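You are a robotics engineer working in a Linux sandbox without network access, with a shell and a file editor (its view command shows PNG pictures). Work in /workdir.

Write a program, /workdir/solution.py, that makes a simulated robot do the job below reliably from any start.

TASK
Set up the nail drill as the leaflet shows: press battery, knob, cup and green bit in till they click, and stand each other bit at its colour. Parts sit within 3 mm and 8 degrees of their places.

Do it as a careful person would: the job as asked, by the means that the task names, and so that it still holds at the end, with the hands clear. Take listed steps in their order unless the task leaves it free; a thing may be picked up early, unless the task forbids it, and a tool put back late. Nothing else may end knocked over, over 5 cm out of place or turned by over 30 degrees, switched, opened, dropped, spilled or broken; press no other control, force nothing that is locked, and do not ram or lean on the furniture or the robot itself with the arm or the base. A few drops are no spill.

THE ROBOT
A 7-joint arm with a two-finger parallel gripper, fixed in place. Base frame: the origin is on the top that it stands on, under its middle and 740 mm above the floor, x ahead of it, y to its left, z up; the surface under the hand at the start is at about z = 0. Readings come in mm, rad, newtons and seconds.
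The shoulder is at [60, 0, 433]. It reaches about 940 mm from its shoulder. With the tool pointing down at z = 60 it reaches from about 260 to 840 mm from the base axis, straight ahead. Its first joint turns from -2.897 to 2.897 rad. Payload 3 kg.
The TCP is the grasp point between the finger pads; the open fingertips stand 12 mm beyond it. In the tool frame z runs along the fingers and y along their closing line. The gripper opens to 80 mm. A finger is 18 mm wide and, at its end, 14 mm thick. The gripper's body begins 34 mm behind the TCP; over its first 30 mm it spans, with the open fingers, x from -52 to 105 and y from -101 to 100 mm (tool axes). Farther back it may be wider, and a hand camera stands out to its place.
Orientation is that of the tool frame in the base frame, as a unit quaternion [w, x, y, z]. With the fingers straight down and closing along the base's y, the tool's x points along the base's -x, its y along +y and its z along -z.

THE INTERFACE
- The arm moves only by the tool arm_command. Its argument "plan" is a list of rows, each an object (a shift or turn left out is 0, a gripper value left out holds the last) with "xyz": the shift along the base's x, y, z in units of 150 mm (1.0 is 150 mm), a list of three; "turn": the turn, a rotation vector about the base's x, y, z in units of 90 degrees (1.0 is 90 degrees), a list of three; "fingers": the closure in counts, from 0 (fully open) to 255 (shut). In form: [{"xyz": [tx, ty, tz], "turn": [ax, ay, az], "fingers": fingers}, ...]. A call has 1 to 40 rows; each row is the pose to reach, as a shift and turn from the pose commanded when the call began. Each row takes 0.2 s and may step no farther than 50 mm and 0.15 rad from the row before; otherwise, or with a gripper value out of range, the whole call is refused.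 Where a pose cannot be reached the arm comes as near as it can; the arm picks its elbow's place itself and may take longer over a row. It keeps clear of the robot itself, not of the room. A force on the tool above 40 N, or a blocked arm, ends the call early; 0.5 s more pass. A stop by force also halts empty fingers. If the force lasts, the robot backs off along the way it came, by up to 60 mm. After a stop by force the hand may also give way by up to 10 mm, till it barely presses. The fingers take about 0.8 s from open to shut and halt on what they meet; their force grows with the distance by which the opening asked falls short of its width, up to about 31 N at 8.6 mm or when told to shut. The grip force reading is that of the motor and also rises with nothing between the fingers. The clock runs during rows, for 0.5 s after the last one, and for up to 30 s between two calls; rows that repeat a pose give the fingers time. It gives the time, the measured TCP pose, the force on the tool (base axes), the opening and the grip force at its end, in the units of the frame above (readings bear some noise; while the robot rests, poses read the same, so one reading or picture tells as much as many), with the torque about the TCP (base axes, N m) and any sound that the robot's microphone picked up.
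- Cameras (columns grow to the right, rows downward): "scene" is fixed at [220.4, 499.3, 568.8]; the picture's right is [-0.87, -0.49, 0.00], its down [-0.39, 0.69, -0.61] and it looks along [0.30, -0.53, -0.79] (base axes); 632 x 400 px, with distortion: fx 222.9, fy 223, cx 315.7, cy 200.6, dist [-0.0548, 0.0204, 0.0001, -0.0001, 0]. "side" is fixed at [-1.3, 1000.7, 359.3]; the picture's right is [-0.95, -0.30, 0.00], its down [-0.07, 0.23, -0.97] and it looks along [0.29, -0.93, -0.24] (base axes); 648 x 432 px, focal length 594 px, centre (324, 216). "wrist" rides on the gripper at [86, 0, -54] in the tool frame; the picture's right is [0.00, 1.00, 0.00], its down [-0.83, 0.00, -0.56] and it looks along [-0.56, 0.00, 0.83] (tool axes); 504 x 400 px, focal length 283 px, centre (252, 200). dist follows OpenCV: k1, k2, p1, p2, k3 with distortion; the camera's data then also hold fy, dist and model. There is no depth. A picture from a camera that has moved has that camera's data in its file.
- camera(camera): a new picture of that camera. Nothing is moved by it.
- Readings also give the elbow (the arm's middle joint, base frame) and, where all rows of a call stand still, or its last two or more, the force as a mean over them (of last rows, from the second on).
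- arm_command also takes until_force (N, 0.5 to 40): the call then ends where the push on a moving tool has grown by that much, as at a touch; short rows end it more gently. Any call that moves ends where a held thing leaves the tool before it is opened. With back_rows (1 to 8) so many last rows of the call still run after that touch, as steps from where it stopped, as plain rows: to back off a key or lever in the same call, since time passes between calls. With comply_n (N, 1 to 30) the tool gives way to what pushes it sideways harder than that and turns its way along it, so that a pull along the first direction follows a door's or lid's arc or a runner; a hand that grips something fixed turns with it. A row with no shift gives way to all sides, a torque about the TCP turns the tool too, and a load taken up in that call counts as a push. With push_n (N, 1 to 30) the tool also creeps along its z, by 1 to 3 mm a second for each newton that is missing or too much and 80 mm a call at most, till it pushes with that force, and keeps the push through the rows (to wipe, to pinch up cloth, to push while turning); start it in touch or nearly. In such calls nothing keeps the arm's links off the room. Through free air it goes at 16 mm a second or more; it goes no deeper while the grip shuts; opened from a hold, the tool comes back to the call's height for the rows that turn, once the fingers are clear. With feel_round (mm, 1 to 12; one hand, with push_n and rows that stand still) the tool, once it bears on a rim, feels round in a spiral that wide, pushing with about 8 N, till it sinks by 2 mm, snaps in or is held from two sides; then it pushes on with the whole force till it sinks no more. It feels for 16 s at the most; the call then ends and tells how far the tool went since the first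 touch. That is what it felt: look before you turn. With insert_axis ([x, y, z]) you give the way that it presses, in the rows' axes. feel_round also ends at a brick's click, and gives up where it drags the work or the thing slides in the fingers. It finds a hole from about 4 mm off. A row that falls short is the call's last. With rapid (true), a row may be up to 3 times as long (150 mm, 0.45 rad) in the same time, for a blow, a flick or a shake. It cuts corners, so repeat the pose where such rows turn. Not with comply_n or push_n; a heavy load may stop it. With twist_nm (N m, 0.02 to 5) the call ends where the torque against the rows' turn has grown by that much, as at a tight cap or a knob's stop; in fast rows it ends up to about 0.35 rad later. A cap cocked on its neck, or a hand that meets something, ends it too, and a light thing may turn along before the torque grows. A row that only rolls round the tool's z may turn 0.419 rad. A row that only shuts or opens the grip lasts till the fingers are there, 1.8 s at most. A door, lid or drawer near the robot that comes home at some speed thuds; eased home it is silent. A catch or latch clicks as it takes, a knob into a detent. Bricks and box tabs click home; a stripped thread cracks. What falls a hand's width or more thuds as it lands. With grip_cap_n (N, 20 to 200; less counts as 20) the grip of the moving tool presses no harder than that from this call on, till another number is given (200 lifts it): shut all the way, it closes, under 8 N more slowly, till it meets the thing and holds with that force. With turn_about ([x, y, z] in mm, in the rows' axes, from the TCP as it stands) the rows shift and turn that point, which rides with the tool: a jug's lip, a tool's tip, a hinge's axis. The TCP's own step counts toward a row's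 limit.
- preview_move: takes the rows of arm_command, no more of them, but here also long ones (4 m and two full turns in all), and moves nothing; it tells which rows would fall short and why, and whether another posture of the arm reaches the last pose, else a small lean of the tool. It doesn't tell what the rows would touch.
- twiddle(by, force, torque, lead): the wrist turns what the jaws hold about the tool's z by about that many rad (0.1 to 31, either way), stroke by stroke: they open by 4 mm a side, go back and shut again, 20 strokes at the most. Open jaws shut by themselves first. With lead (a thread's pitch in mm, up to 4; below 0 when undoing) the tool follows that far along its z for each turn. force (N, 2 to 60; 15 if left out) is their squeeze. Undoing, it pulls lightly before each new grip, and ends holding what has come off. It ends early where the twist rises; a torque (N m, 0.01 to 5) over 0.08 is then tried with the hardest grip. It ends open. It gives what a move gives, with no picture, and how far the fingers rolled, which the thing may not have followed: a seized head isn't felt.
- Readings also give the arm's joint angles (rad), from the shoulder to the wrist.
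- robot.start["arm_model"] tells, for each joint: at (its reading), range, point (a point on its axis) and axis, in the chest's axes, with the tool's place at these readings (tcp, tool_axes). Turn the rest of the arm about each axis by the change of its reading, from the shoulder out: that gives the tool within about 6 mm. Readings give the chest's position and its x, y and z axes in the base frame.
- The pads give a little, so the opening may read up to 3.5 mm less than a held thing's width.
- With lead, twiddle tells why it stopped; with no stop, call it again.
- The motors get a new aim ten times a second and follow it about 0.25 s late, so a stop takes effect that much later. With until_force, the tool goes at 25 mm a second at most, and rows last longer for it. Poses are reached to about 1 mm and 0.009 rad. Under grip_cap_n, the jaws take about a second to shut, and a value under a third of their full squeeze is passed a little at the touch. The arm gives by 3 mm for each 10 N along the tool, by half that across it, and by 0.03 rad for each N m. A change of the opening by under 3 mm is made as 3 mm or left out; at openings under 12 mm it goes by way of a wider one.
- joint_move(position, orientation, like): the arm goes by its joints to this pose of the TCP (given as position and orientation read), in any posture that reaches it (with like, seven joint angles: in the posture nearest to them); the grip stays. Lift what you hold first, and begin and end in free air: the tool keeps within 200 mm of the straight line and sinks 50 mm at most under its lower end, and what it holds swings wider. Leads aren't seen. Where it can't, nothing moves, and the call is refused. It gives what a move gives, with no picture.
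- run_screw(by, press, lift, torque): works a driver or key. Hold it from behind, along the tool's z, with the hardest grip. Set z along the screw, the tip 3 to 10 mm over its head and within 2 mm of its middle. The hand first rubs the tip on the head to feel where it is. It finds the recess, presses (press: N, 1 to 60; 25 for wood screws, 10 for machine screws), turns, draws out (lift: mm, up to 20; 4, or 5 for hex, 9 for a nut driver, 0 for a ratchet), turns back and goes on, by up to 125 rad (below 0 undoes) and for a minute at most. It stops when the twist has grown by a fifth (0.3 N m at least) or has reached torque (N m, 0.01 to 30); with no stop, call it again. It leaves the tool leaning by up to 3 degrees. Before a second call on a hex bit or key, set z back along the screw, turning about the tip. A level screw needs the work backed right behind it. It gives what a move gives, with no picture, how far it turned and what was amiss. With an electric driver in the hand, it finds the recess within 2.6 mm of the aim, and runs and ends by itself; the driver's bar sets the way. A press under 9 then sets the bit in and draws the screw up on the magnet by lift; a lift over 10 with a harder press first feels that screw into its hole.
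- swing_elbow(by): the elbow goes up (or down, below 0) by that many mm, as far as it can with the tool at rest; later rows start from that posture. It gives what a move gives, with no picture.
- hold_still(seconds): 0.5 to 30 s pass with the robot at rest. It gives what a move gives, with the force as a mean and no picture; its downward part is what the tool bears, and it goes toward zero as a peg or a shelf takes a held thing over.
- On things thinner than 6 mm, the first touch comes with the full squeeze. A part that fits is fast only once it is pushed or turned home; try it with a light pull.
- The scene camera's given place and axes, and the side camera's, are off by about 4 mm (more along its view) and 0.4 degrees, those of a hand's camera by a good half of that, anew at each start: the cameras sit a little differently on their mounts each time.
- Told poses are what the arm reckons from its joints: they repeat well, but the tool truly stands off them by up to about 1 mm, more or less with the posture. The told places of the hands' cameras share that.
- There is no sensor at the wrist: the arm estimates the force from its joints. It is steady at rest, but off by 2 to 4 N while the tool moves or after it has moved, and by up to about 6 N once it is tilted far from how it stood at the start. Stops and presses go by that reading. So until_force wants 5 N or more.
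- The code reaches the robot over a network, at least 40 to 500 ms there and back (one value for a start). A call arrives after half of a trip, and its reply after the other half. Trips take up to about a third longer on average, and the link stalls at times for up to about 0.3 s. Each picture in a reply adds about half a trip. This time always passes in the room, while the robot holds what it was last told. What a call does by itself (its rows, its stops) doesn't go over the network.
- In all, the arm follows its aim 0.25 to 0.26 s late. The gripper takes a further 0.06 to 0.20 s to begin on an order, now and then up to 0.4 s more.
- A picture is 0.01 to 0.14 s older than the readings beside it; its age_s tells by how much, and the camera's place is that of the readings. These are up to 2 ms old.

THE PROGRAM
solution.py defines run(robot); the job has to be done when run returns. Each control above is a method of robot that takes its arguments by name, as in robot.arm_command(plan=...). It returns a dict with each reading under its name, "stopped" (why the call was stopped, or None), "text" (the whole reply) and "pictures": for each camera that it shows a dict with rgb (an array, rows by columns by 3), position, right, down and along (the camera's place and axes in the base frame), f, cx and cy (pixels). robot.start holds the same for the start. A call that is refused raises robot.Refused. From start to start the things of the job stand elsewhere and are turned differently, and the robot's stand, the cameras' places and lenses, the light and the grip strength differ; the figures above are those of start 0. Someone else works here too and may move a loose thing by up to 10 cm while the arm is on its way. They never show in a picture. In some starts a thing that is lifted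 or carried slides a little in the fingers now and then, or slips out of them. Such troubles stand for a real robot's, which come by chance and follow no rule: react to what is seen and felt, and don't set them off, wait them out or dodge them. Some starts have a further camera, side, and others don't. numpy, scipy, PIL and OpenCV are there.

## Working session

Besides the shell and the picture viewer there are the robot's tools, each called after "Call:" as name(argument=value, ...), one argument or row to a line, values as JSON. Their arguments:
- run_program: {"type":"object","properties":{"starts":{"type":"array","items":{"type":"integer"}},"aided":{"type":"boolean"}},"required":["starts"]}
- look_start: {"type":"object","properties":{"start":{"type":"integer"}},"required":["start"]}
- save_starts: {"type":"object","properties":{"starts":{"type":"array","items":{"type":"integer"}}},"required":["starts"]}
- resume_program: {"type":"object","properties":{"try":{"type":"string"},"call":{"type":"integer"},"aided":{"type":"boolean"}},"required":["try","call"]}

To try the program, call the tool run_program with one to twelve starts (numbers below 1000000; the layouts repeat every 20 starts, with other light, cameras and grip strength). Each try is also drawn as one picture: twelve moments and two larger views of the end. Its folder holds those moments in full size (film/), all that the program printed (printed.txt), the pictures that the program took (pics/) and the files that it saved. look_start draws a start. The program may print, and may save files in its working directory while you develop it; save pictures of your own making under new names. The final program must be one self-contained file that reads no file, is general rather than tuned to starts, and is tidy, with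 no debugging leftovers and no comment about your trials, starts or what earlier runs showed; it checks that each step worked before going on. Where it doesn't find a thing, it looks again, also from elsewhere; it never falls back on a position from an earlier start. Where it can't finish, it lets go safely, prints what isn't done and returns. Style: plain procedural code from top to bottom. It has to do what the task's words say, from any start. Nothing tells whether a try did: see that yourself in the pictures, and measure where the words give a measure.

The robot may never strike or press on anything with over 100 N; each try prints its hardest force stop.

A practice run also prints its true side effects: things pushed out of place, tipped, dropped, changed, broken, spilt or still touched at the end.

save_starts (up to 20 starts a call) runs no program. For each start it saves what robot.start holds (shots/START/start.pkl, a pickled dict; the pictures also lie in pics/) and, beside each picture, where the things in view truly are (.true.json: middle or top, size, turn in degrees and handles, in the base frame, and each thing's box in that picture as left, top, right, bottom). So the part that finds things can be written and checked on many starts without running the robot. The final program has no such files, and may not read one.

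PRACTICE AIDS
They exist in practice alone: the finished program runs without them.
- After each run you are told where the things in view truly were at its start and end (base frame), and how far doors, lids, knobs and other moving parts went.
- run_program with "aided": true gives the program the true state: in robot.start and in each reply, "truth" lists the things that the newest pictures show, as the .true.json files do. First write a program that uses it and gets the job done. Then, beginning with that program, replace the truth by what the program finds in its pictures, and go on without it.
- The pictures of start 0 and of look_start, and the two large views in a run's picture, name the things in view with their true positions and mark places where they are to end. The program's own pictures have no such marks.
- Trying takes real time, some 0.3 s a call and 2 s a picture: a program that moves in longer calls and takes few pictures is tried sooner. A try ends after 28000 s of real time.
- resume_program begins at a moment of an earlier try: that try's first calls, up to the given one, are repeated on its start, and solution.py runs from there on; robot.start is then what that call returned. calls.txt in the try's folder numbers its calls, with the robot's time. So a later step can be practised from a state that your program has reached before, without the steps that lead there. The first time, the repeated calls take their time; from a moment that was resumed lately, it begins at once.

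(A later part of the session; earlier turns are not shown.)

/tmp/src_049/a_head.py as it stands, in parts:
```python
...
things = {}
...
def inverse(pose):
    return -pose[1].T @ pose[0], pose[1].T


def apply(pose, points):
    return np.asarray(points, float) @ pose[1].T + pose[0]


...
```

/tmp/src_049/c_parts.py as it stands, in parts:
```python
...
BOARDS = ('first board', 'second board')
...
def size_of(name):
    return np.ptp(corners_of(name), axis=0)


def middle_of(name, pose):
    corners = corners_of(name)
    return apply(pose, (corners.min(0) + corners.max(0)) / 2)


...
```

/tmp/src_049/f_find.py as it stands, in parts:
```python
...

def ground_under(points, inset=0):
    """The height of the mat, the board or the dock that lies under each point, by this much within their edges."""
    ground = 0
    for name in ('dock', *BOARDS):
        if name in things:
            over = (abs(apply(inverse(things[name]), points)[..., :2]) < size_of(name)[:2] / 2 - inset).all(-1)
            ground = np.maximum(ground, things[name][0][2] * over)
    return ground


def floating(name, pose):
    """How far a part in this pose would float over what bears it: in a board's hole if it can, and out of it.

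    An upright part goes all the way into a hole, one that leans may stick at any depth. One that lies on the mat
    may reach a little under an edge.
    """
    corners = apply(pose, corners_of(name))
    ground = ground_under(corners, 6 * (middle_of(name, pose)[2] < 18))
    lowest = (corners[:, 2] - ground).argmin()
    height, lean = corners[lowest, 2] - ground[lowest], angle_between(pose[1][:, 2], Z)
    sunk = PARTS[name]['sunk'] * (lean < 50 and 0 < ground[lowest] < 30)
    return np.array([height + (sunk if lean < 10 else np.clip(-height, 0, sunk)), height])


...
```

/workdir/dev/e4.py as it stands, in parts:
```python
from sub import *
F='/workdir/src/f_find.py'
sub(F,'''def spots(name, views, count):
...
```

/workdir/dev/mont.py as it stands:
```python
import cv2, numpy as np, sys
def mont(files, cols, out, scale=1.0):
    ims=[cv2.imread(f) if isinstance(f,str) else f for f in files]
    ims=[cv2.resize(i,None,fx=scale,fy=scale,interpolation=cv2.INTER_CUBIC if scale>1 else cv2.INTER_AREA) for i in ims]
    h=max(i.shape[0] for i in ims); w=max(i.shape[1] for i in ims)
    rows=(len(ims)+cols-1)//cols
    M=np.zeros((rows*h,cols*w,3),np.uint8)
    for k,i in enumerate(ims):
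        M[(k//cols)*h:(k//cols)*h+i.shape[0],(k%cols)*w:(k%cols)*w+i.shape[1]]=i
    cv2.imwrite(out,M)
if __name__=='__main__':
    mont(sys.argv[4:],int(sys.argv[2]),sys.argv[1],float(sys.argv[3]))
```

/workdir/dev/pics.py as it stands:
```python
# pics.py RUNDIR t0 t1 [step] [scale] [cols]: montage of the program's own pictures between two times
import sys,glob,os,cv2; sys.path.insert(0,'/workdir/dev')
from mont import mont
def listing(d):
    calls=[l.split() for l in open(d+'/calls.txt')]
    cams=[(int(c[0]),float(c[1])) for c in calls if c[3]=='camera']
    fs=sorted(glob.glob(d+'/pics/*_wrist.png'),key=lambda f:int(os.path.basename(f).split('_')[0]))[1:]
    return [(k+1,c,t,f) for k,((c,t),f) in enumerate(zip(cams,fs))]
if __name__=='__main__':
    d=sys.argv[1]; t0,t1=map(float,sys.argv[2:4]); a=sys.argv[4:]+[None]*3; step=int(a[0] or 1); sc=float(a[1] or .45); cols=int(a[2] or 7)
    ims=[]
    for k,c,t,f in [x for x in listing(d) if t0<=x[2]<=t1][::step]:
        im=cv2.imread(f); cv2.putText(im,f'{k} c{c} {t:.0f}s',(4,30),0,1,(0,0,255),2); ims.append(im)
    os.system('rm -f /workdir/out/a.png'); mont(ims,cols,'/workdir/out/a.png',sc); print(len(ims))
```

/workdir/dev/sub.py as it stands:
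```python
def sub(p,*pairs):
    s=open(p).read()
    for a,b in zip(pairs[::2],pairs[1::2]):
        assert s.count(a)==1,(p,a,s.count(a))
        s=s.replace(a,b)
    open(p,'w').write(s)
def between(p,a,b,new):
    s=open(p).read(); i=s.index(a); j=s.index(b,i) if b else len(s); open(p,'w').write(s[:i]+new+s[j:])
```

```bash
cd /workdir && cat src/i_job.py
```

```text
# ---------------------------------------------------------------- taking and placing

# Where to try next when a part lands beside its way in: along and across the line of sight, in steps.
TRIES = [(0, 0), (1, 0), (-1, 0), (0, 1), (0, -1), (2, 0), (-2, 0), (1, 1), (-1, -1), (1, -1), (-1, 1)]
PATIENCE = 7


def go_to(plan):
    """Takes the arm to the posture that a plan begins with."""
    if not plan:
        raise Failed('the hand has no room')
    if not travel(plan['posture']):
        state['missed'].append(plan['posture'])
        raise Failed('the arm found no way')


def measure_hold(view, *guesses, trust=1.0):
    """Finds how the held part sits in the fingers: as it was gripped, unless the picture is clearly against that.

    With less trust in the grip, the part may more readily have slid, and also across its length.
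    """
    name, hand, grasped = state['held'], tool(), state['grasped']
    pivot = apply(inverse(grasped), PAD)
    pose, rows = fit(name, compose(hand, grasped), [view], (0.3, 0.6, 0.3, 2, 1, 1), axes=hand[1], pivot=pivot)
    best = balanced_merit(rows) + 0.25 * trust * max(balanced_merit(rows), 0), pose, rows
    starts = [(guess, pivot, 1.5, 1) for guess in guesses]
    for moves, across, credit in ((grid([0, -4, 4, -9, 9], [0, -0.2, 0.2, -0.45, 0.45], [0]), 0.25 / trust ** 2, 1),
                                  (grid([0, -5, 5], [0, -0.6, 0.6], [0, -6, 6]), 2, 0.75)):
        for slide, swivel, aside in moves:
            rotation, point = turn(Y * swivel) @ grasped[1], pivot + Z * slide
            start = PAD - rotation @ point + aside * np.cross(Y, rotation[:, 2]), rotation
            starts.append((start, point, across, credit))
    for start, point, across, credit in starts if len(rows) > 12 and support(rows).mean() < 0.8 else []:
        axes = hand[1] @ frame(start[1][:, 2], np.cross(Y, start[1][:, 2]))
        pose, rows = fit(name, compose(hand, start), [view], (across, 1, 2, 3, 4, 3), (9, 6, 4, 2, 2), axes, point)
        score = credit * (balanced_merit(rows) - angle_between(pose[1][:, 2], hand[1] @ grasped[1][:, 2]))
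        if score > max(best[0], 0) and len(rows) > 12:
            best = score, pose, rows
            state['grasped'] = compose(inverse(hand), pose)
    if len(best[2]) > 12 and support(best[2]).mean() < 0.2:
        raise Failed(f'the {name} is not seen in the fingers')
    state['hold'] = compose(inverse(hand), best[1])


def pick(name, plan):
    """Takes a part and lifts it clear."""
    set_fingers(plan['opening'])
    go_to(plan)
    start, grip, views = state['aim'], Z * PARTS[name]['grip'], []
    rise, lay = lift_for(name, things[name]), is_lying(name)
    try:
        for distance in (28, 6, 0):
            views.append(look())
            pose = refine(name, views)
            grasp = shifted(plan['stance'], (apply(pose, grip) - apply(things[name], grip)) * (1, 1, 0))
            tips = apply(grasp, finger_points(gap()))
            if distance or size_of(name)[1] > 15 or (tips[:, 2] - ground_under(tips)).min() > 2.5:
                feel_to(backed(grasp, distance))
            else:
                feel_to(shifted(grasp, 2 * Z), 2)
                glide(shifted(grasp, -4 * Z), 0.7, until_force=5)
                glide(shifted(grasp, Z * (tool()[0][2] + 0.7 - grasp[0][2])))
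        set_fingers(0)
        position, rotation = compose(inverse(tool()), pose)
        squared = frame(rotation[:, 2] * (1, 0, 1), rotation[:, 0])
        middle = (position + rotation @ grip) * (1, 0, 1)
        if not 0.5 * size_of(name)[1] < gap() < width_in(name, (position, rotation)) + 3:
            lose(name)
    except Failed:
        set_fingers(plan['opening'])
        glide(start, 5, until_force=10)
        raise
    del things[name]
    state['held'], state['origin'] = name, pose
    state['hold'] = state['grasped'] = middle - squared @ grip, squared
    try:
        feel_to(shifted(state['aim'], Z * rise), 3, 12)
    except Failed:
        state['failures'][name] += 2
        state['held'], state['lost'] = None, True
        set_fingers(plan['opening'])
        glide(backed(state['aim'], 40), 5, until_force=10)
        raise Failed(f'the {name} did not come away') from None
    feel_to(backed(state['aim'], 40), 6, 12)
    measure_hold(snapshot(), (middle - rotation @ grip, rotation), state['hold'], trust=0.6 if lay else 1)


def let_go(opening, rise=0):
    """Eases off, rises by so much, opens the fingers and draws them back."""
    name = state['held']
    glide(shifted(state['aim'], Z * ((tool()[0] - state['aim'][0])[2] + rise)), 2)
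    things[name], state['held'] = compose(tool(), state['hold']), None
    set_fingers(opening)
    glide(backed(state['aim'], STAND_OFF), 6, until_force=12)


def over_seat(name, height):
    """The tool's pose that has the held part this high over its seat, turned as little as can be."""
    seat = seat_of(name)
    rotation = state['aim'][1] @ state['hold'][1]
    if name == 'battery':
        rotation = frame(Z, seat[1][:, 0] * (seat[1][:, 0] @ rotation[:, 0]))
    home = compose((seat[0], frame(seat[1][:, 2], rotation[:, 0])), inverse(state['hold']))
    if clearance(apply(home, BODY_POINTS)[None], 0, obstacles())[0] < 0:
        raise Failed(f'the hand has no room to put the {name} in')
    return shifted(home, seat[1][:, 2] * height)


def push_in(name, goal, rim):
    """Pushes the tool down towards a pose till the part is home; false if it is held up this high over it."""
    axis, idle = seat_of(name)[1][:, 2], np.array(state['reading']['force'])
    glide(shifted(goal, -axis), 1.5, until_force=6)
    for _ in range(PARTS[name]['depth'] + 25):
        push, left = (state['reading']['force'] - idle) @ axis, (tool()[0] - goal[0]) @ axis
        if clicked():
            break
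        if left > rim and push > (14 if name == 'battery' else 7):
            return False
        if left < -6 or push > (32 if PARTS[name]['clicks'] else 5 if left < 3 else 10):
            break
        if not glide(shifted(state['aim'], -axis), 1):
            break
    return True


def clicked():
    return 'snap' in state['heard'] or 'click' in state['heard']


def has_entered(name, view):
    """Whether a view shows the held part to stand in its seat, if only part of the way."""
    offset = offset_from_seat(name, [view])
    if offset is None or offset > PARTS[name]['depth'] - 5:
        return False
    if not PARTS[name]['clicks']:
        return True
    measure_hold(view, trust=0.4)
    position, rotation = compose(inverse(seat_of(name)), compose(tool(), state['hold']))
    return np.linalg.norm(position[:2]) < 4 and angle_between(rotation[:, 2], Z) < 12


def press(name):
    """Presses with the shut fingers on a part that stands in its seat; true if it clicks."""
    seat = seat_of(name)
    hold = Z * (TIP + size_of(name)[2]), frame(-Z)
    plan = best_stance(name, seat, hold, 30, False)
    set_fingers(0)
    go_to(plan)
    state['heard'] = ''
    push_in(name, plan['stance'], 30)
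    glide(shifted(plan['stance'], Z * 50), 5)
    return clicked()


def place(name):
    """Brings the held part to its seat, puts it in and lets go of it."""
    base, depth, views = base_of(name), PARTS[name]['depth'], []
    plan = best_stance(name, seat_of(name), state['hold'], depth + HOVER, False)
    go_to(plan)
    state['brought'].add(name)
    try:
        for height in (10, 4, 3):
            views.append(look())
            things[base] = refine(base, views)
            measure_hold(views[-1])
            feel_to(over_seat(name, depth + height), 3)
        sight = frame(Z, seat_of(name)[0] - eye_of(views[-1])[0])
        state['heard'] = ''
        for along, across in TRIES:
            aside = sight @ (along, across, 0) * PARTS[name]['play']
            feel_to(shifted(over_seat(name, depth + 3), aside), 2)
            if push_in(name, shifted(over_seat(name, 0), aside), depth - 3):
                break
            glide(shifted(state['aim'], Z * 7), 3)
            measure_hold(look(), trust=0.4)
        else:
            raise Failed(f'the {name} did not find its way in')
        if not clicked() and not is_end_on(state['hold']) and not has_entered(name, snapshot()):
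            raise Failed(f'the {name} did not go in')
    except Failed:
        if state['held']:
            glide(shifted(state['aim'], Z * (depth + 10)), 3, until_force=15)
        raise
    let_go(plan['opening'])
    finish(name, clicked())


def finish(name, fast):
    """Makes sure that a part in its seat is all the way home."""
    if PARTS[name]['clicks'] and not fast:
        fast = press(name)
        if not fast:
            print(f'No click was heard from the {name}.')
    things[name], view = seat_of(name), snapshot()
    offset = offset_from_seat(name, [view])
    if (is_gone(name, [view]) or (offset or 0) > 4) if fast else (offset is None or abs(offset) > 2):
        if not inspect_seat(name) or abs(things[name][0] - seat_of(name)[0]).max() > 2.5:
            lose(name)
    things[name] = seat_of(name)
    state['seated'].append(name)


def put_down(places=()):
    """Lays the held part down: in one of these poses, flat on the open mat, where it was taken from, or as it hangs."""
    name = state['held']
    flat = list(free_places(name, 30))
    hanging = [resting(name, pose[0], frame(-Z, pose[0]) @ state['hold'][1]) for pose in flat]
    for pose in (*places, *flat, state['origin'], *hanging):
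        plan = best_stance(name, pose, state['hold'], HOVER, False)
        if plan and travel(plan['posture']):
            if glide(shifted(plan['stance'], Z * 6), 4, until_force=6):
                glide(shifted(plan['stance'], -Z * 12), 1, until_force=5)
            let_go(plan['opening'], abs(tool()[1][2, 1]) * (plan['opening'] - gap()) / 2)
            inspect(name, things[name])
            return
    raise Failed(f'there was no place to put the {name} down')


def drag(name):
    """Draws a lying part out of a tight place, in the groove between the fingertips."""
    plan = plan_drag(name)
    set_fingers(size_of(name)[1] / 2)
    go_to(plan)
    refine(name, [look()])
    arrived = glide(shifted(plan['stance'], Z * 8), until_force=8)
    if arrived and not glide(shifted(plan['stance'], -Z * 7), 0.7, until_force=5):
        glide(shifted(state['aim'], -2.5 * Z), 1)
        glide(shifted(state['aim'], plan['shift']), 2, until_force=15)
    glide(backed(state['aim'], STAND_OFF), 6, until_force=12)
    inspect(name, shifted(things[name], plan['shift'] / 2))


def make_room(name):
    """Draws the dock over the mat, once at most, if the hand can hardly get at a part or its seat."""
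    plan = 'battery' in state['seated'] and not state['slid'] and plan_slide(name)
    if plan:
        set_fingers(plan['opening'])
        go_to(plan)
        look()
        if glide(plan['stance'], 5, until_force=8):
            set_fingers(0)
            glide(shifted(plan['stance'], plan['shift']), 1.5, until_force=28)
            set_fingers(plan['opening'])
            state['slid'] = True
        glide(backed(state['aim'], STAND_OFF), 6, until_force=12)
        del things[name]
        lose('dock')


def is_lying(name, degrees=18):
    return name in things and angle_between(things[name][1][:, 2], Z) > degrees


def prepare(name):
    """Gives the plan to take a part to its seat.

    A lying part is first moved, if that makes it much easier. One that stands on its head is first laid down.
    """
    plan, places = plan_ahead(name, things[name]), []
    for _ in range(5):
        bearable = AWKWARD + 5 * max(state['moved'].count(name) - state['failures'][name], 0)
        if not is_lying(name) or (plan and plan['cost'] < bearable):
            break
        places, upended = places or good_places(name), is_lying(name, 150)
        better = [pose for cost, pose in places
                  if (not plan or cost < plan['cost'] - 4) and not (upended and pose[1][2, 2] > 0.9)][:5]
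        move = better and plan_pick(name, things[name], rough_holds(name, things[name]), better, HOVER)
        if move:
            pick(name, move)
            put_down([move['goal'], *better])
            state['moved'].append(name)
        elif better and not plan and not upended and (is_lying(name, 60) or state['shyness'] > 1):
            drag(name)
        else:
            break
        if name not in things:
            raise Failed(f'the {name} was lost from sight')
        plan = plan_ahead(name, things[name])
    return plan


def install(name):
    """Gets a part from wherever it is into its place."""
    if state['lost'] or (name not in things and name != state['held']):
        take_stock()
    if base_of(name) not in things or (name not in things and name != state['held']):
        raise Failed(f'the {name} or its place was not found')
    if state['held']:
        measure_hold(snapshot())
        return place(name)
    offset = apply(inverse(seat_of(name)), things[name][0])
    if np.linalg.norm(offset[:2]) < 2.5 and offset[2] < (PARTS[name]['depth'] - 4 if PARTS[name]['clicks'] else 2):
        return finish(name, False)
    if state['failures'][name]:
        make_room(name)
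    plan = prepare(name)
    if not plan:
        raise Failed(f'the hand cannot get at the {name}')
    pick(name, plan)
    place(name)


def attempt(step, *arguments):
    """Runs a step; false, with a word on why, if it fails."""
    try:
        step(*arguments)
    except (Failed, state['robot'].Refused) as trouble:
        print(f'Trouble: {trouble}.')
        return False
    return True


def next_part():
    """The part whose turn it is. Of the loose bits, those that lie flat need the most room on the dock and go first."""
    waiting, failures = [name for name in PARTS if name not in state['seated']], state['failures']
    if waiting[0] not in RINGS:
        return waiting[0]
    return min(waiting, key=lambda name: (name != state['held'], failures[name] >= PATIENCE,
                                          failures[name] - 3 * is_lying(name, 60), is_lying(name)))


def run(robot):
    """Finds all things, then puts the parts in one by one, each with a few attempts."""
    failures = dict.fromkeys(PARTS, 0)
    state.update(
        robot=robot, reading=robot.start, heard='',
        held=None, hold=None,                       # the part in the fingers and its pose in the tool's frame
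        mount=upright(0, 0, 0), calibrated=False,   # how the camera sits off its told place, and whether that is known
        slid=False, moved=[],                       # whether the hand has moved the dock, and which parts it has
        walls=[], azimuths=[50, 15, -20],           # the bounds of the room and the directions to look in
        lost=True, alarms=[], vain=[],              # whether to look for things, which were missed, and false leads
        seated=[], brought=set(), doubted=[],       # parts that are in, that were at their seat, that may be in
        missed=[], failures=failures, shyness=0)    # what did not work, and how much to vary the next attempt
    state['aim'] = tool()
    glide(shifted(tool(), Z * (430 - tool()[0][2]) - 40 * unit((tool()[0] - SHOULDER) * (1, 1, 0))), 30)
    for _ in range(4):
        if attempt(take_stock):
            break
    for name in BITS:
        if is_lying(name) and not state['held'] and not state['lost']:
            attempt(prepare, name)
    while len(state['seated']) < len(PARTS):
        if state['lost']:
            attempt(take_stock)
        name = next_part()
        if failures[name] >= PATIENCE:
            break
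        state['shyness'] = failures[name]
        if state['held'] and (state['held'] != name or failures[name] in (2, 4) and not state['lost']):
            attempt(put_down)
        if not attempt(install, state['held'] or name):
            failures[name] += 1
        elif len(state['seated']) == len(PARTS):
            attempt(measure_dock)
    if state['held']:
        attempt(put_down)
    attempt(overview, 15)
    waiting = [name for name in PARTS if name not in state['seated']]
    print('Not done: ' + ', '.join(waiting) if waiting else 'The nail drill is set up.')
```

```bash
cd /workdir && ls runs | tail -25; cat runs/050_start423/printed.txt | head -60; cat dev/lib.py; cat dev/sub.py; cat dev/chk.py; ls dev
```

```text
045_start408
045_start409
046_start402
047_start402
048_start402
049_start410
049_start411
049_start412
049_start413
049_start414
049_start415
049_start416
049_start417
049_start418
049_start419
050_start420
050_start421
050_start422
050_start423
050_start424
050_start425
050_start426
050_start427
050_start428
050_start429
No click was heard from the cup.
Trouble: the hand was held up on its way.
Trouble: the hand was held up on its way.
Trouble: the hand was held up on its way.
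Trouble: the hand was held up on its way.
Trouble: the hand was held up on its way.
Trouble: the hand was held up on its way.
Trouble: the hand was held up on its way.
Not done: handpiece, green, black, red, blue, yellow
import sys,glob,pickle,os,time; sys.path.insert(0,'/workdir/dev')
from mont import mont
for _f in sorted(glob.glob('/workdir/src/*.py')): exec(compile(open(_f).read(),_f,'exec'))
np.set_printoptions(suppress=True,linewidth=170,precision=2)
NAMES={44:'black',46:'yellow',47:'red',48:'blue',49:'green'}
def tname(t):
    n=t['name']
    if 'polishing' in n: return NAMES[int(t['size'][2])]
    if 'knob' not in n and 'drill' not in n and 'handpiece' not in n: return None
    for k in ('battery','knob','cup','handpiece','dock','leaflet','board'):
        if k in n: return k
def rdir(s): return sorted(glob.glob(f'/workdir/runs/*_start{s}'))[0]
def truths(r,T=None):
    T={} if T is None else T
    for t in r['truth']:
        n=tname(t)
        if not n: continue
        c=np.array(t['centre'],float); yaw=np.radians(t['yaw'])
        if n=='board': n='first board' if np.arctan2(c[1],c[0])>0.15 else 'second board'
        if n=='leaflet': p=compose(upright(c[0],c[1],0,yaw+np.pi/2),upright(-96.5,0,0))
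        elif n in PARTS: p=upright(c[0],c[1],t['foot_top_z'][0],yaw)
        else: p=upright(c[0],c[1],40 if n=='dock' else 20,yaw)
        T[n]=dict(t,pose=p)
    return T
def rd(f): return pickle.load(open(f,'rb'))
STARTS=[100,101,110,114,103,107,109,112,115,116,117,119]
class FakeRobot:
    def camera(self,camera): return self.r
state.update(robot=FakeRobot(),mount=upright(0,0,0),balance=np.ones(3,np.float32),walls=[],held=None,heard='',doubted=[],brought=set(),missed=[])
def view_of(f):
    r=rd(f); state['robot'].r=r; state['reading']=r['reading']; v=snapshot(); v['r']=r; v['name']=os.path.basename(f); return v
def quick_balance(views):
    im=np.vstack([v['image'][::4,::4].reshape(-1,3) for v in views])+1e-3; m=(im[:,1]>im[:,0]*1.04)&(im[:,1]>im[:,2])&(im[:,1]>.25)&(im[:,0]>im[:,1]*.6)
    L=np.log(im[m]); state['balance']=(np.exp(-np.median(L-L[:,1:2],0))*(0.87,1,0.93)).astype(np.float32)
def draw(v,items,zoom=3,half=None,at=None):
    im=cv2.cvtColor((np.clip(v['image']*state['balance'],0,1)**0.8*255).astype(np.uint8),cv2.COLOR_RGB2BGR)
    if half:
        c=project(v,at if at is not None else apply(items[0][1],Z*size_of(items[0][0])[2]/2)).round().astype(int); o=c-half
        im=cv2.warpAffine(im,np.float32([[1,0,-o[0]],[0,1,-o[1]]]),(2*half,2*half))
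    else: o=np.zeros(2)
    im=cv2.resize(im,None,fx=zoom,fy=zoom,interpolation=cv2.INTER_CUBIC)
    for name,pose in items:
        for colour,P,u,n in outline(name,pose,v,solids(v,name)):
            d,c=nearest_edges(v,colour,u,n,2,name=='black'); s=c*np.exp(-.5*(d/1.2)**2)
            for a,b in zip(u,s):
                x,y=((a-o+.5)*zoom).astype(int); cv2.rectangle(im,(x,y),(x+(zoom>2),y+(zoom>2)),(0,255,0) if b>.3 else (255,0,255),-1)
    return im
def first_truths(s):
    T={}
    for t in [dict(truth=json.load(open(f'/workdir/shots/{s%20}/pics/000_{c}.true.json'))['things']) for c in ('scene','wrist')]+[rd(f) for f in sorted(glob.glob(rdir(s)+'/*.pkl'),key=lambda f:-rd(f)['reading']['time_s'])]: truths(t,T)
    return T
import json
def world(s):
    t,st=rd(f'/workdir/out/world{s}.pkl'); things.clear(); things.update(t); state.update(st)
def show(ims,cols):
    os.system('rm -f /workdir/out/a.png'); mont(ims,cols,'/workdir/out/a.png')
def load(run,n):
    d=os.path.dirname(sorted(glob.glob(f'/workdir/runs/*_start{run}/v001.pkl'))[-1]) if isinstance(run,int) else run
    v,t,st,r,T=rd(f'{d}/v{n:03d}.pkl'); v['image']=v['image'].astype(np.float32)/255; v['level']=light_level(v['image'])
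    things.clear(); things.update(t); state.update(st); state['reading']=r; v['T']=T
    if 'balance' not in st: state['balance']=np.ones(3,np.float32)
    return v
def plan_map(title='',extra=(),S=0.42):
    im=np.full((int(1100*S),int(1600*S),3),255,np.uint8)
    px=lambda P:np.c_[(850-P[:,1])*S,(900-P[:,0])*S].astype(np.int32)
    G=grid(np.arange(-200,900,8.),np.arange(-750,850,8.),[0]); 
    for p in px(G[inside_mat(G)>0]): cv2.circle(im,tuple(p),2,(215,235,215),-1)
    for b in STAND[:3]: cv2.polylines(im,[cv2.convexHull(px(apply(b[:2],grid([-1,1],[-1,1],[-1,1])*b[2])))],True,(90,90,90),1)
    C=dict(green=(0,160,0),red=(0,0,255),blue=(255,0,0),yellow=(0,200,220),cup=(180,100,255),handpiece=(0,120,255))
    for n,p in list(things.items())+list(extra):
        P=apply(p,corners_of(n)) if n!='leaflet' else apply(blocks_of(n,p)[0][:2],grid([-1,1],[-1,1],[-1,1])*blocks_of(n,p)[0][2])
        h=cv2.convexHull(px(P))
        if n in PARTS: cv2.fillConvexPoly(im,h,C.get(n,(0,0,0))); cv2.circle(im,tuple(px(p[0][None])[0]),2,(0,0,0),-1)
        else: cv2.polylines(im,[h],True,(40,120,180) if 'board' in n else (0,0,0),1)
    for n,at in RINGS.items(): cv2.circle(im,tuple(px(apply(things['dock'],[(*at,0)]))[0]),3,C.get(n,(0,0,0)),1)
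    cv2.putText(im,title,(4,20),0,.7,(0,0,200),2)
    return im
def stacked(poses): return np.array([p for p, _ in poses]), np.array([r for _, r in poses])
def slant_of(h): return np.degrees(np.arctan2(-h[1][0,2],-h[1][2,2]))
from pics import listing
def pic_view(f,gap_=0):
    j=json.load(open(f[:-4]+'.json')); j['rgb']=cv2.imread(f)[...,::-1].copy()
    state['robot'].r=dict(pictures=dict(wrist=j)); state['reading']=dict(finger_gap=gap_); state['held']=None
    return snapshot()
def sub(p,*pairs):
    s=open(p).read()
    for a,b in zip(pairs[::2],pairs[1::2]):
        assert s.count(a)==1,(p,a,s.count(a))
        s=s.replace(a,b)
    open(p,'w').write(s)
def between(p,a,b,new):
    s=open(p).read(); i=s.index(a); j=s.index(b,i) if b else len(s); open(p,'w').write(s[:i]+new+s[j:])
import numpy as np,sys
SE=dict(handpiece=(56,22,99),yellow=(-48,-36,45),blue=(-16,-36,46),red=(16,-36,46),black=(48,-36,44),battery=(-56,22,43.5),knob=(0,20,49),cup=(56,22,50),green=(56,22,163))
for l in sys.stdin:
    if not l.strip(): continue
    a=list(map(float,l.split())); s,dx,dy,yaw=a[:4]; P=np.reshape(a[4:31],(9,3)); t=np.radians(yaw); R=np.array([[np.cos(t),-np.sin(t)],[np.sin(t),np.cos(t)]])
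    e={n:np.linalg.norm(np.r_[R@v[:2]+(dx,dy),v[2]]-p) for (n,v),p in zip(SE.items(),P)}
    print(int(s),'worst',max(e,key=e.get),round(max(e.values()),1),{n:round(x) for n,x in e.items() if x>3},'battery yaw off',round((a[31]-yaw+90)%180-90))
ba0.py
ba1.py
base.py
brief.sh
build.sh
chk.py
col.py
e1.py
e2.py
e3.py
e4.py
e5.py
e6.py
e7.py
kin.py
lg.sh
lib.py
mont.py
pics.py
pk.py
resume.sh
sub.py
t1.py
t10.py
t11.py
t12.py
t13.py
t14.py
t14b.py
t15.py
t16.py
t17.py
t18.py
t19.py
t2.py
t20.py
t21.py
t22.py
t23.py
t24.py
t25.py
t26.py
t27.py
t28.py
t29.py
t3.py
t30.py
t31.py
t32.py
t33.py
t34.py
t35.py
t36.py
t37.py
t38.py
t4.py
t40.py
t41.py
t42.py
t43.py
t44.py
t45.py
t46.py
t47.py
t48.py
t49.py
t5.py
t50.py
t51.py
t52.py
t53.py
t54.py
t55.py
t6.py
t60.py
t61.py
t62.py
t63.py
t64.py
t65.py
t66.py
t67.py
t68.py
t69.py
t7.py
t70.py
t71.py
t72.py
t73.py
t74.py
t75.py
t76.py
t77.py
t78.py
t79.py
t8.py
t80.py
t81.py
t82.py
t83.py
t84.py
t85.py
t86.py
t87.py
t88.py
t89.py
t9.py
t90.py
t91.py
t92.py
t93.py
t94.py
t95.py
unused.py
v.py
x_collect.py
x_common.py
x_debug.py
x_drop.py
x_mech.py
x_probe.py
x_prof.py
x_refuse.py
x_s1.py
x_slide.py
x_stuck.py
x_survey.py
x_test.py
y_resume402.py
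```

```bash
cd /workdir && cat src/h_plan.py
```

```text
# ---------------------------------------------------------------- choosing grasps

PAD = 4 * Z
STAND_OFF = 60
HOVER = 22
AWKWARD = 12


def is_end_on(hold):
    """Whether the camera looks along a part in this hold, so that its head hides its tip."""
    return angle_between(hold[1][:, 2], CAMERA[0] - hold[0]) < 16


def square_holds(name):
    """Ways to hold a part between the pads (its pose in the tool's frame), each with what speaks against it."""
    found = []
    for slant in np.arange(-150, 151, 7.5):
        axis = turn(Y * np.radians(slant)) @ -Z
        for roll in (0, np.pi / 2) if name == 'battery' else (0,):
            hold = PAD - axis * PARTS[name]['grip'], frame(axis, np.cross(Y, axis)) @ turn(Z * roll)
            found.append((abs(slant) / 20 + max(-slant, 0) / 40 + 4 * is_end_on(hold) + roll, hold))
    return found


def rough_holds(name, pose):
    """Ways to hold a part that only serve to move it: also askew in the fingers, or off their middle."""
    found = [(0, hold) for _, hold in square_holds(name)]
    for _ in range(0 if name == 'battery' else 600):
        tilt, (along, aside) = dice.uniform(-1, 1), dice.uniform(-1, 1, 2) * (6, 1.5)
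        rotation = turn(Z * dice.uniform(0, 2 * np.pi)) @ frame(-Z) @ turn(Y * tilt)
        hand = apply(pose, Z * (PARTS[name]['grip'] + along)) - rotation @ (PAD + Y * aside), rotation
        hold = compose(inverse(hand), (pose[0], frame(pose[1][:, 2], Z)))
        if abs(hold[1][1, 2]) < 0.72:
            found.append((0.5 + 6 * hold[1][1, 2] ** 2 + abs(along) / 5 + abs(aside), hold))
    return found


def width_in(name, hold):
    """How wide a part is between the pads, a thin shank aside."""
    corners = corners_of(name)
    return np.ptp(apply(hold, corners[np.hypot(corners[:, 0], corners[:, 1]) > 1.8])[:, 1])


def stances(name, pose, hold, opening, taking):
    """The tool's poses that have a part in this hold, raised a little where the fingers would meet the ground."""
    if name == 'battery':
        rotations = pose[1] @ spin(2, np.array([0, np.pi])) @ hold[1].T
    else:
        rotations = frame(pose[1][:, 2], Z) @ spin(2, np.arange(24) * np.pi / 12) @ hold[1].T
    positions = pose[0] - rotations @ hold[0]
    tips = carried((positions, rotations), finger_points(opening))
    rises = np.maximum(ground_under(tips) + 1.2 - tips[..., 2], 0).max(1)
    in_pad = apply(hold, Z * PARTS[name]['grip']) - PAD - rotations[:, 2] * rises[:, None]
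    good = abs(in_pad).max(1) < 6.5 if taking else rises < (5 if pose[1][2, 2] > 0.9 else 20)
    return (positions + np.outer(rises, Z))[good], rotations[good]


def route(poses, blocks):
    """A posture for the first pose from which the arm goes straight on through the others: (cost, posture)."""
    found = easy_postures(poses[0])
    if not len(found):
        return np.inf, None
    costs = strain(found) + 0.1 * np.maximum(20 - arm_clearance(found, blocks), 0)
    best = np.inf, None
    for _ in range(3):
        if costs.min() > best[0]:
            break
        path = [found[costs.argmin()]]
        for pose in poses[1:]:
            path.append(None if path[-1] is None else follow(path[-1], pose))
        if path[-1] is not None and limit_room(np.array(path)).min() > 0.03 and not is_shaky(np.array(path)).any():
            spare = arm_clearance(np.array(path), blocks).min()
            if spare > 0:
                cost = strain(np.array(path)).max() + 0.1 * max(20 - spare, 0)
                best = min(best, (cost, path[0]), key=lambda each: each[0])
        costs[abs(found - path[0]).max(1) < 0.4] = np.inf
    return best


def lift_for(name, pose):
    """How far a part has to rise before it is free."""
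    return 8 + max(0, -floating(name, pose)[1])


def best_stance(name, pose, hold, rise, taking, limit=np.inf):
    """How the hand best takes a part at a pose, or leaves it there; None if there is no way under the limit's cost.

    The empty hand comes or goes along its fingers. The part goes straight up, or comes straight down, by rise.
    """
    blocks, best = obstacles(name), None
    way = [(STAND_OFF, 0), (0, 0), (0, rise), (40, rise)] if taking else [(0, rise), (0, 0), (STAND_OFF, 0)]
    steps = np.vstack([(0, 0)] + [np.linspace(a, b, 4) for a, b in zip(way, way[1:])])
    for play, handicap in ((14, 0), (9, 1.5), (6, 3)):
        opening = width_in(name, hold) + play
        if handicap > limit or opening > 78:
            continue
        positions, rotations = stances(name, pose, hold, opening, taking)
        spares = np.full(len(positions), 40.0)
        for back, up in steps:
            free = spares > 0
            if free.any():
                poses = positions[free] - rotations[free, :, 2] * back + Z * up, rotations[free]
                spares[free] = np.minimum(spares[free], hand_clearance(poses, opening, blocks))
        ranked = []
        for stance, spare in zip(zip(positions, rotations), spares):
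            fall = 0 if taking else (apply(stance, hold[0]) - pose[0])[2]
            crowding = handicap + 0.4 * max(10 - spare, 0) + 0.6 * max(fall - 5, 0) + state['shyness'] * dice.uniform()
            found = postures(stance) if spare > 0 and crowding < limit else []
            if len(found):
                ranked.append((crowding + strain(found).min(), crowding, stance))
        for least, crowding, stance in sorted(ranked, key=lambda each: each[0]):
            if least < limit - 0.3:
                cost, posture = route([backed(shifted(stance, Z * up), back) for back, up in way], blocks)
                if cost + crowding < limit:
                    limit = cost + crowding
                    best = dict(cost=limit, stance=stance, posture=posture, opening=opening)
    return best


def plan_pick(name, pose, holds, goals, rise):
    """How best to take a part from a pose so that it can be left at one of some others; None if there is no way."""
    best, limit = None, np.inf
    for cost, hold in sorted(holds, key=lambda each: each[0]):
        if cost > limit - 0.3 or apply(hold, corners_of(name))[:, 2].min() < -29:
            continue
        taking = best_stance(name, pose, hold, lift_for(name, pose), True, limit - cost)
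        for goal in goals if taking else []:
            spent = cost + taking['cost']
            leaving = best_stance(name, goal, compose(inverse(taking['stance']), pose), rise, False, limit - spent)
            if leaving:
                limit = spent + leaving['cost']
                best = dict(taking, cost=limit, goal=goal)
    return best


def plan_to_seat(name, pose):
    return plan_pick(name, pose, square_holds(name), [seat_of(name)], PARTS[name]['depth'] + HOVER)


def plan_ahead(name, pose):
    """The plan to take a part from a pose to its seat, once the parts before it are in theirs."""
    known = dict(things)
    for other in list(PARTS)[:list(PARTS).index(name)]:
        if other not in RINGS:
            things[other] = seat_of(other)
    plan = plan_to_seat(name, pose)
    things.clear()
    things.update(known)
    return plan


def lying(name, level):
    """The rotation that a part comes to rest in on its side, heading this way."""
    corners = corners_of(name) - Z * 0.63 * size_of(name)[2]
    rotations = [frame(level + Z * rise, np.cross(Z, level)) for rise in np.linspace(-0.25, 0.25, 21)]
    return max(rotations, key=lambda rotation: (corners @ rotation[2]).min())


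def resting(name, spot, rotation):
    """The pose of a part that rests at a spot."""
    pose = spot - rotation @ SHAPES[name][0]['middle'], rotation
    return shifted(pose, -Z * floating(name, pose)[1])


def free_places(name, count):
    """Poses for a part to rest in on the open mat."""
    spots_ = SHOULDER * (1, 1, 0) + heading(dice.uniform(-2, 2, 800)) * dice.uniform(330, 600, (800, 1))
    room = np.min([distance_to(each, spots_ + 20 * Z) for each in obstacles(name) if each is not TABLE], 0)
    room = np.minimum(room, inside_mat(spots_))
    for index, spot in enumerate(spots_[np.argsort(-np.minimum(room, 140), kind='stable')[:count]]):
        level = turn(Z * dice.uniform(-1.7, 1.7)) @ unit((SHOULDER - spot) * (1, 1, 0))
        stands = name in ('battery', 'knob') and index % 2 == 0
        yield resting(name, spot, frame(Z, level) if stands else lying(name, level))


def board_places(name):
    """Poses for a bit to lie in on a board, its head towards an edge, where the hand can come at it from low down."""
    for board in BOARDS if name in BITS else ():
        for edge in np.array([(52, 0, 0), (-52, 0, 0), (0, 87, 0), (0, -87, 0)]):
            level = things[board][1] @ turn(Z * dice.uniform(-0.6, 0.6)) @ unit(edge)
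            yield resting(name, apply(things[board], edge), lying(name, level))


def good_places(name):
    """Resting places from which a part can be taken to its seat, each with the cost of that, the best first."""
    places = [(plan_ahead(name, pose), pose) for pose in (*board_places(name), *free_places(name, 10))]
    return sorted([(plan['cost'], pose) for plan, pose in places if plan], key=lambda each: each[0])


def plan_drag(name):
    """How the fingertips best bear on a lying part and draw it towards more room; None if there is no way."""
    blocks, corners = obstacles(name), apply(things[name], corners_of(name))
    width = size_of(name)[1]
    top = apply(things[name], Z * PARTS[name]['grip']) + Z * width / 2
    shifts = np.vstack([0 * Z, 35 * heading(np.arange(24) * np.pi / 12)])
    room = sum(np.min([distance_to(each, top + shifts + Z * up) for each in blocks if each is not TABLE], 0)
               for up in (0, 50))
    for shift in shifts[np.argsort(-room)][:(room > room[0]).sum()]:
        swept = corners + np.linspace(0 * Z, shift, 8)[:, None] + 3 * Z
        spares = clearance(swept, 0, blocks)
        if spares.min() < min(spares[0], 1) - 0.5:
            continue
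        leans = heading(dice.uniform(0, 2 * np.pi, 1500)) * dice.uniform(0, 0.9, (1500, 1))
        rotations = turn(leans) @ spin(2, dice.uniform(0, 2 * np.pi, 1500)) @ frame(-Z)
        positions = top - rotations[:, :, 2] * TIP
        offsets = [shift * share - 2 * Z for share in (0, 0.3, 0.6, 1)]
        offsets += [-rotations[:, :, 2] * back for back in (20, STAND_OFF)]
        spares = np.min([hand_clearance((positions + offset, rotations), width / 2, blocks) for offset in offsets], 0)
        costs = np.linalg.norm(leans, axis=1) + 4 * abs(rotations[:, 2, 1]) - 2 * abs(rotations[:, :, 1] @ unit(shift))
        for index in [index for index in np.argsort(costs) if spares[index] > 0][:30]:
            stance = positions[index], rotations[index]
            end = shifted(stance, shift)
            posture = route([backed(stance, STAND_OFF), stance, end, backed(end, STAND_OFF)], blocks)[1]
            if posture is not None:
                return dict(stance=stance, posture=posture, shift=shift)
    return None


def seat_room(name):
    """In how many of the plainer holds the hand can leave a part in its seat with some ease."""
    rise = PARTS[name]['depth'] + HOVER
    return sum(best_stance(name, seat_of(name), hold, rise, False, AWKWARD) is not None
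               for cost, hold in square_holds(name) if cost < 2.7)


def gap_to_dock(name):
    """How far a part that lies on the mat is from the dock's side; 40 at most, and for a part that is elsewhere."""
    corners = apply(things[name], corners_of(name))
    return clearance(corners[None], 0, blocks_of('dock', things['dock']))[0] if corners[:, 2].min() < 8 else 40


def plan_slide(name):
    """How the hand best draws the dock a short way by its battery; None if that is no help.

    It helps a part that lies against the dock's side, or one whose seat the hand can hardly get at.
    """
    def total_room():
        return sum(np.sqrt(seat_room(each)) for each in {name, *RINGS} - set(state['seated']))

    hemmed, least = state['failures'][name] > 1 and gap_to_dock(name) < 12, seat_room(name)
    if least >= 5 and not hemmed:
        return None
    dock, others = things['dock'], obstacles('dock', *state['seated'])
    plan, most, best = plan_to_seat('battery', seat_of('battery')), 0 if hemmed else total_room(), None
    for shift in 40 * heading(np.arange(12) * np.pi / 6) if plan else []:
        points = np.vstack([apply(dock, shell((-85, -55, -35), (85, 55, 0), 15)), apply(plan['stance'], BODY_POINTS)])
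        spares = clearance(points + np.linspace(0 * Z, shift, 12)[:, None], 0, others)
        things['dock'] = shifted(dock, shift)
        move_with_dock()
        if spares.min() > min(spares[0], 2) - 0.5 and (gap_to_dock(name) > 28 if hemmed else seat_room(name) > least):
            room = total_room()
            if room > most:
                most, best = room, dict(plan, shift=shift)
    things['dock'] = dock
    move_with_dock()
    return best
```

```bash
cd /workdir && python - <<'E'
import sys; sys.path.insert(0,'dev')
from sub import *
between('src/f_find.py','def ground_under','def floating','''def ground_under(points, inset=0):
    """The height of the mat, the board or the dock that lies under each point.

    A point that is nearer to an edge than to the top above it, and within the inset, counts as beside that edge.
    """
    ground = 0
    for name in ('dock', *BOARDS):
        if name in things:
            local = apply(inverse(things[name]), points)
            within = (size_of(name)[:2] / 2 - abs(local[..., :2])).min(-1)
            ground = np.maximum(ground, things[name][0][2] * (within > np.clip(-local[..., 2], 0, inset)))
    return ground


''')
sub('src/f_find.py','''    An upright part goes all the way into a hole, one that leans may stick at any depth. One that lies on the mat
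    may reach a little under an edge.
''','''    An upright part goes all the way into a hole, one that leans may stick at any depth.
''','ground_under(corners, 6 * (middle_of(name, pose)[2] < 18))','ground_under(corners, 6)')
E
cd dev && time python t14b.py; cat x_stuck.py
```

```text
5 {'leaflet': array([487.15, 242.26,   0.32]), 'dock': array([334.65, 217.3 ,  39.71]), 'first board': array([249.72,  29.18,  19.54]), 'second board': array([276.37, 501.79,  19.77])}
[(np.float64(22.8), array([416., 543.,  18.]), array([ 0.91,  0.02, -0.41]), array([-4.15, -4.15])), (np.float64(20.9), array([413., 533.,  28.]), array([ 0.79, -0.59,  0.17]), array([-0.74, -0.74])), (np.float64(20.7), array([420., 531.,  27.]), array([-0.38,  0.76, -0.52]), array([-3.1, -3.1]))]
[12, 13, 14, 45, 46, 47]
[(np.float64(107.0), array([415., 542.,  21.]), array([ 0.95, -0.09, -0.31]), array([-0.06, -0.06])), (np.float64(106.9), array([415., 542.,  21.]), array([ 0.95, -0.1 , -0.31]), array([-0.04, -0.04]))]
[ 0.95 -0.1  -0.3 ] 132.17172636550882 0.7753433880903732 [-0.06 -0.06]
[-0.94  0.09  0.32] 96.49425517316317 0.5721688145005955 [-0.15 -0.15]

np.set_printoptions(suppress=True,linewidth=170,precision=1)
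def tell(tag):
    r=state['robot'].camera(camera='wrist'); T=r.get('truth') or []
    b=[(t['centre'],t['tilt']) for t in T if 'polishing' in t['name'] and int(t['size'][2])==48]
    d=[(t['centre'],t['tilt']) for t in T if 'board' in t['name'] and t['centre'][1]<0]
    R=state['reading']; print(tag,R['position'],'F',R['force'],'gap',R['finger_gap'],'blue',b,'board',d,(R['stopped'] or '')[:20])
def begin(robot):
    state.update(robot=robot, reading=robot.start, heard='', held=None, hold=None, walls=[], doubted=[], brought=set(), missed=[])
    state['aim']=tool(); tell('start')
real	0m11.130s
user	0m11.533s
sys	0m0.414s
```

```bash
cd /workdir && cat dev/pics.py; cat dev/x_debug.py; grep -n camera runs/050_start423/calls.txt | sed -n 44,62p; ls runs/050_start423/pics | head; ls -d runs/*/v001.pkl | wc -l;  ls -d runs/*/v001.pkl | tail -30
```

```text
# pics.py RUNDIR t0 t1 [step] [scale] [cols]: montage of the program's own pictures between two times
import sys,glob,os,cv2; sys.path.insert(0,'/workdir/dev')
from mont import mont
def listing(d):
    calls=[l.split() for l in open(d+'/calls.txt')]
    cams=[(int(c[0]),float(c[1])) for c in calls if c[3]=='camera']
    fs=sorted(glob.glob(d+'/pics/*_wrist.png'),key=lambda f:int(os.path.basename(f).split('_')[0]))[1:]
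    return [(k+1,c,t,f) for k,((c,t),f) in enumerate(zip(cams,fs))]
if __name__=='__main__':
    d=sys.argv[1]; t0,t1=map(float,sys.argv[2:4]); a=sys.argv[4:]+[None]*3; step=int(a[0] or 1); sc=float(a[1] or .45); cols=int(a[2] or 7)
    ims=[]
    for k,c,t,f in [x for x in listing(d) if t0<=x[2]<=t1][::step]:
        im=cv2.imread(f); cv2.putText(im,f'{k} c{c} {t:.0f}s',(4,30),0,1,(0,0,255),2); ims.append(im)
    os.system('rm -f /workdir/out/a.png'); mont(ims,cols,'/workdir/out/a.png',sc); print(len(ims))


# ---- development wrapper (not part of the final program)
import pickle,time,traceback
np.set_printoptions(suppress=True,linewidth=170,precision=1)
LOG=open('log.txt','w'); COUNT=[0]; TRUTH={}
def log(*a): print(f"{state['reading']['time_s']:.0f}s",*a,file=LOG,flush=True)
NAMES={44:'black',46:'yellow',47:'red',48:'blue',49:'green'}
def tname(t):
    n=t['name']
    if 'polishing' in n: return NAMES[int(t['size'][2])]
    if 'knob' not in n and 'drill' not in n and 'handpiece' not in n: return None
    for k in ('battery','knob','cup','handpiece','dock','leaflet','board'):
        if k in n: return k
class Spy:
    def __init__(s,r): s.r=r; s.n=0
    def __getattr__(s,k):
        f=getattr(s.r,k)
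        if k in('start','Refused'): return f
        def g(**kw):
            s.n+=1
            try: r=f(**kw)
            except s.r.Refused as e: log('  REFUSED',k,e,np.round(kw.get('like',0),2).tolist(),'from',state['reading']['joint angles']); raise
            if k=='camera':
                for t in r.get('truth') or []:
                    if tname(t): TRUTH[tname(t)]=t
            elif r['stopped'] or r.get('heard'): log('  ',k,'call',s.n,'stopped:',r['stopped'],'heard:',r.get('heard'),'F',r['force'],'at',r['position'],'gap',r['finger_gap'])
            return r
        return g
_snapshot=snapshot
def snapshot():
    v=_snapshot(); COUNT[0]+=1; v['n']=COUNT[0]
    w=dict(v,image=(v['image']*255+.5).astype(np.uint8),level=None)
    pickle.dump((w,dict(things),{k:x for k,x in state.items() if k not in('robot','reading')},{k:x for k,x in state['reading'].items() if k!='pictures'},dict(TRUTH)),open(f'v{COUNT[0]:03d}.pkl','wb'))
    return v
def err(name,pose):
    t=TRUTH.get(name)
    if not t: return ''
    c=middle_of(name,pose) if name!='dock' else pose[0]-Z*14
    return f"err {c-t['centre']} tilt {angle_between(pose[1][:,2],Z):.0f}:{t['tilt']}"
def hold_text():
    h=state['hold']; n=state['held']
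    return f"grip@{apply(h,Z*PARTS[n]['grip'])} tip@{h[0]} slant {np.degrees(np.arctan2(-h[1][0,2],-h[1][2,2])):.1f} side {np.degrees(np.arcsin(h[1][1,2])):.1f} gap {gap()} {err(n,compose(tool(),h))}"
def wrap(name,after=None):
    f=globals()[name]
    def g(*a,**k):
        t=time.process_time()
        try: r=f(*a,**k)
        except Exception as e: log(name,a[0] if a and isinstance(a[0],str) else '','RAISED',repr(e),'v',COUNT[0],'call',state['robot'].n); raise
        log(name,a[0] if a and isinstance(a[0],str) else '',f'v{COUNT[0]} c{state["robot"].n} cpu{time.process_time()-t:.0f}',after(r,*a) if after else '')
        return r
    globals()[name]=g
wrap('inspect',lambda r,n,g:(r,err(n,things[n]) if r else g[0]))
wrap('take_stock'); wrap('survey',lambda r:state['azimuths']); wrap('measure_dock',lambda r:f"{state['mount'][0]} {err('dock',things['dock'])}")
wrap('refine',lambda r,n,v:f"{r[0]} {err(n,r)}"); wrap('measure_hold',lambda r,v,*g:hold_text()+(' SLID' if r else ''))
def plan_text(r,n,p=None):
    p=p or things[n]
    if not r or p is not things[n]: return bool(r)
    h=compose(inverse(r['stance']),p)
    return f"cost {r['cost']:.1f} slant {np.degrees(np.arctan2(-h[1][0,2],-h[1][2,2])):.0f} skew {np.degrees(np.arcsin(h[1][1,2])):.0f} at {r['stance'][0]} open {r['opening']:.0f} q {r['posture']} goal {r['goal'][0]}"
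wrap('plan_pick',lambda r,n,p,*a:plan_text(r,n,p)); wrap('plan_drag',lambda r,n:r and f"{r['stance'][0]} z {r['stance'][1][:,2]} shift {r['shift']}"); wrap('drag'); wrap('plan_slide',lambda r,n:r and r['shift']); wrap('find_low_way',lambda r,a,b,c:r and track(r)); wrap('prepare')
wrap('push_in',lambda r,n,g,rim:f"{r} left {(tool()[0]-g[0])} F {state['reading']['force']} {state['heard']}")
wrap('offset_from_seat',lambda r,n,v:f"{r} {err(n,seat_of(n))}"); wrap('pick'); wrap('place'); wrap('put_down'); wrap('press')
_mh=measure_hold
def measure_hold(v,*g,**k):
    a=state['grasped']; before=f"grasped grip@{apply(a,Z*PARTS[state['held']]['grip'])} tip@{a[0]}"
    if g: log('  ',before)
    _mh(v,*g,**k)
    if a is not state['grasped']: log('   SLID from',before)
_note=note
def note(reply,aim):
    d=np.array(reply['position'])-aim[0]
    if not reply['stopped'] and np.linalg.norm(d)>3 and np.linalg.norm(reply['force'])<7: log('   SHORT',d,'call',state['robot'].n,reply['text'][:200].replace('\n',' '))
    return _note(reply,aim)
_run=run
def run(robot):
    try: _run(Spy(robot))
    except Exception: traceback.print_exc(file=LOG); print('CRASH',traceback.format_exc()[-600:])
    print('cpu',round(time.process_time()),'pictures',COUNT[0]); LOG.close()
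198:198 317.5 s camera
204:204 327.4 s camera
206:206 329.8 s camera
208:208 331.6 s camera
213:213 337.7 s camera
228:228 355.6 s camera
230:230 359.3 s camera
232:232 362.4 s camera
252:252 382.2 s camera
274:274 414.9 s camera
282:282 429.2 s camera
284:284 431.5 s camera
286:286 433.4 s camera
291:291 440.6 s camera
305:305 455.1 s camera
308:308 462.1 s camera
329:329 486.2 s camera
331:331 490.0 s camera
356:356 526.6 s camera
000_scene.json
000_scene.png
000_side.json
000_side.png
000_wrist.json
000_wrist.png
003_wrist.json
003_wrist.png
006_wrist.json
006_wrist.png
90
runs/036_start366/v001.pkl
runs/036_start367/v001.pkl
runs/036_start368/v001.pkl
runs/036_start370/v001.pkl
runs/036_start371/v001.pkl
runs/036_start372/v001.pkl
runs/036_start373/v001.pkl
runs/036_start374/v001.pkl
runs/036_start390/v001.pkl
runs/037_start364/v001.pkl
runs/037_start367/v001.pkl
runs/037_start371/v001.pkl
runs/037_start372/v001.pkl
runs/038_start381/v001.pkl
runs/038_start386/v001.pkl
runs/044_start380/v001.pkl
runs/044_start382/v001.pkl
runs/044_start383/v001.pkl
runs/044_start385/v001.pkl
runs/044_start388/v001.pkl
runs/044_start389/v001.pkl
runs/044_start393/v001.pkl
runs/044_start394/v001.pkl
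runs/044_start396/v001.pkl
runs/044_start397/v001.pkl
runs/044_start398/v001.pkl
runs/044_start399/v001.pkl
runs/046_start402/v001.pkl
runs/047_start402/v001.pkl
runs/048_start402/v001.pkl
```

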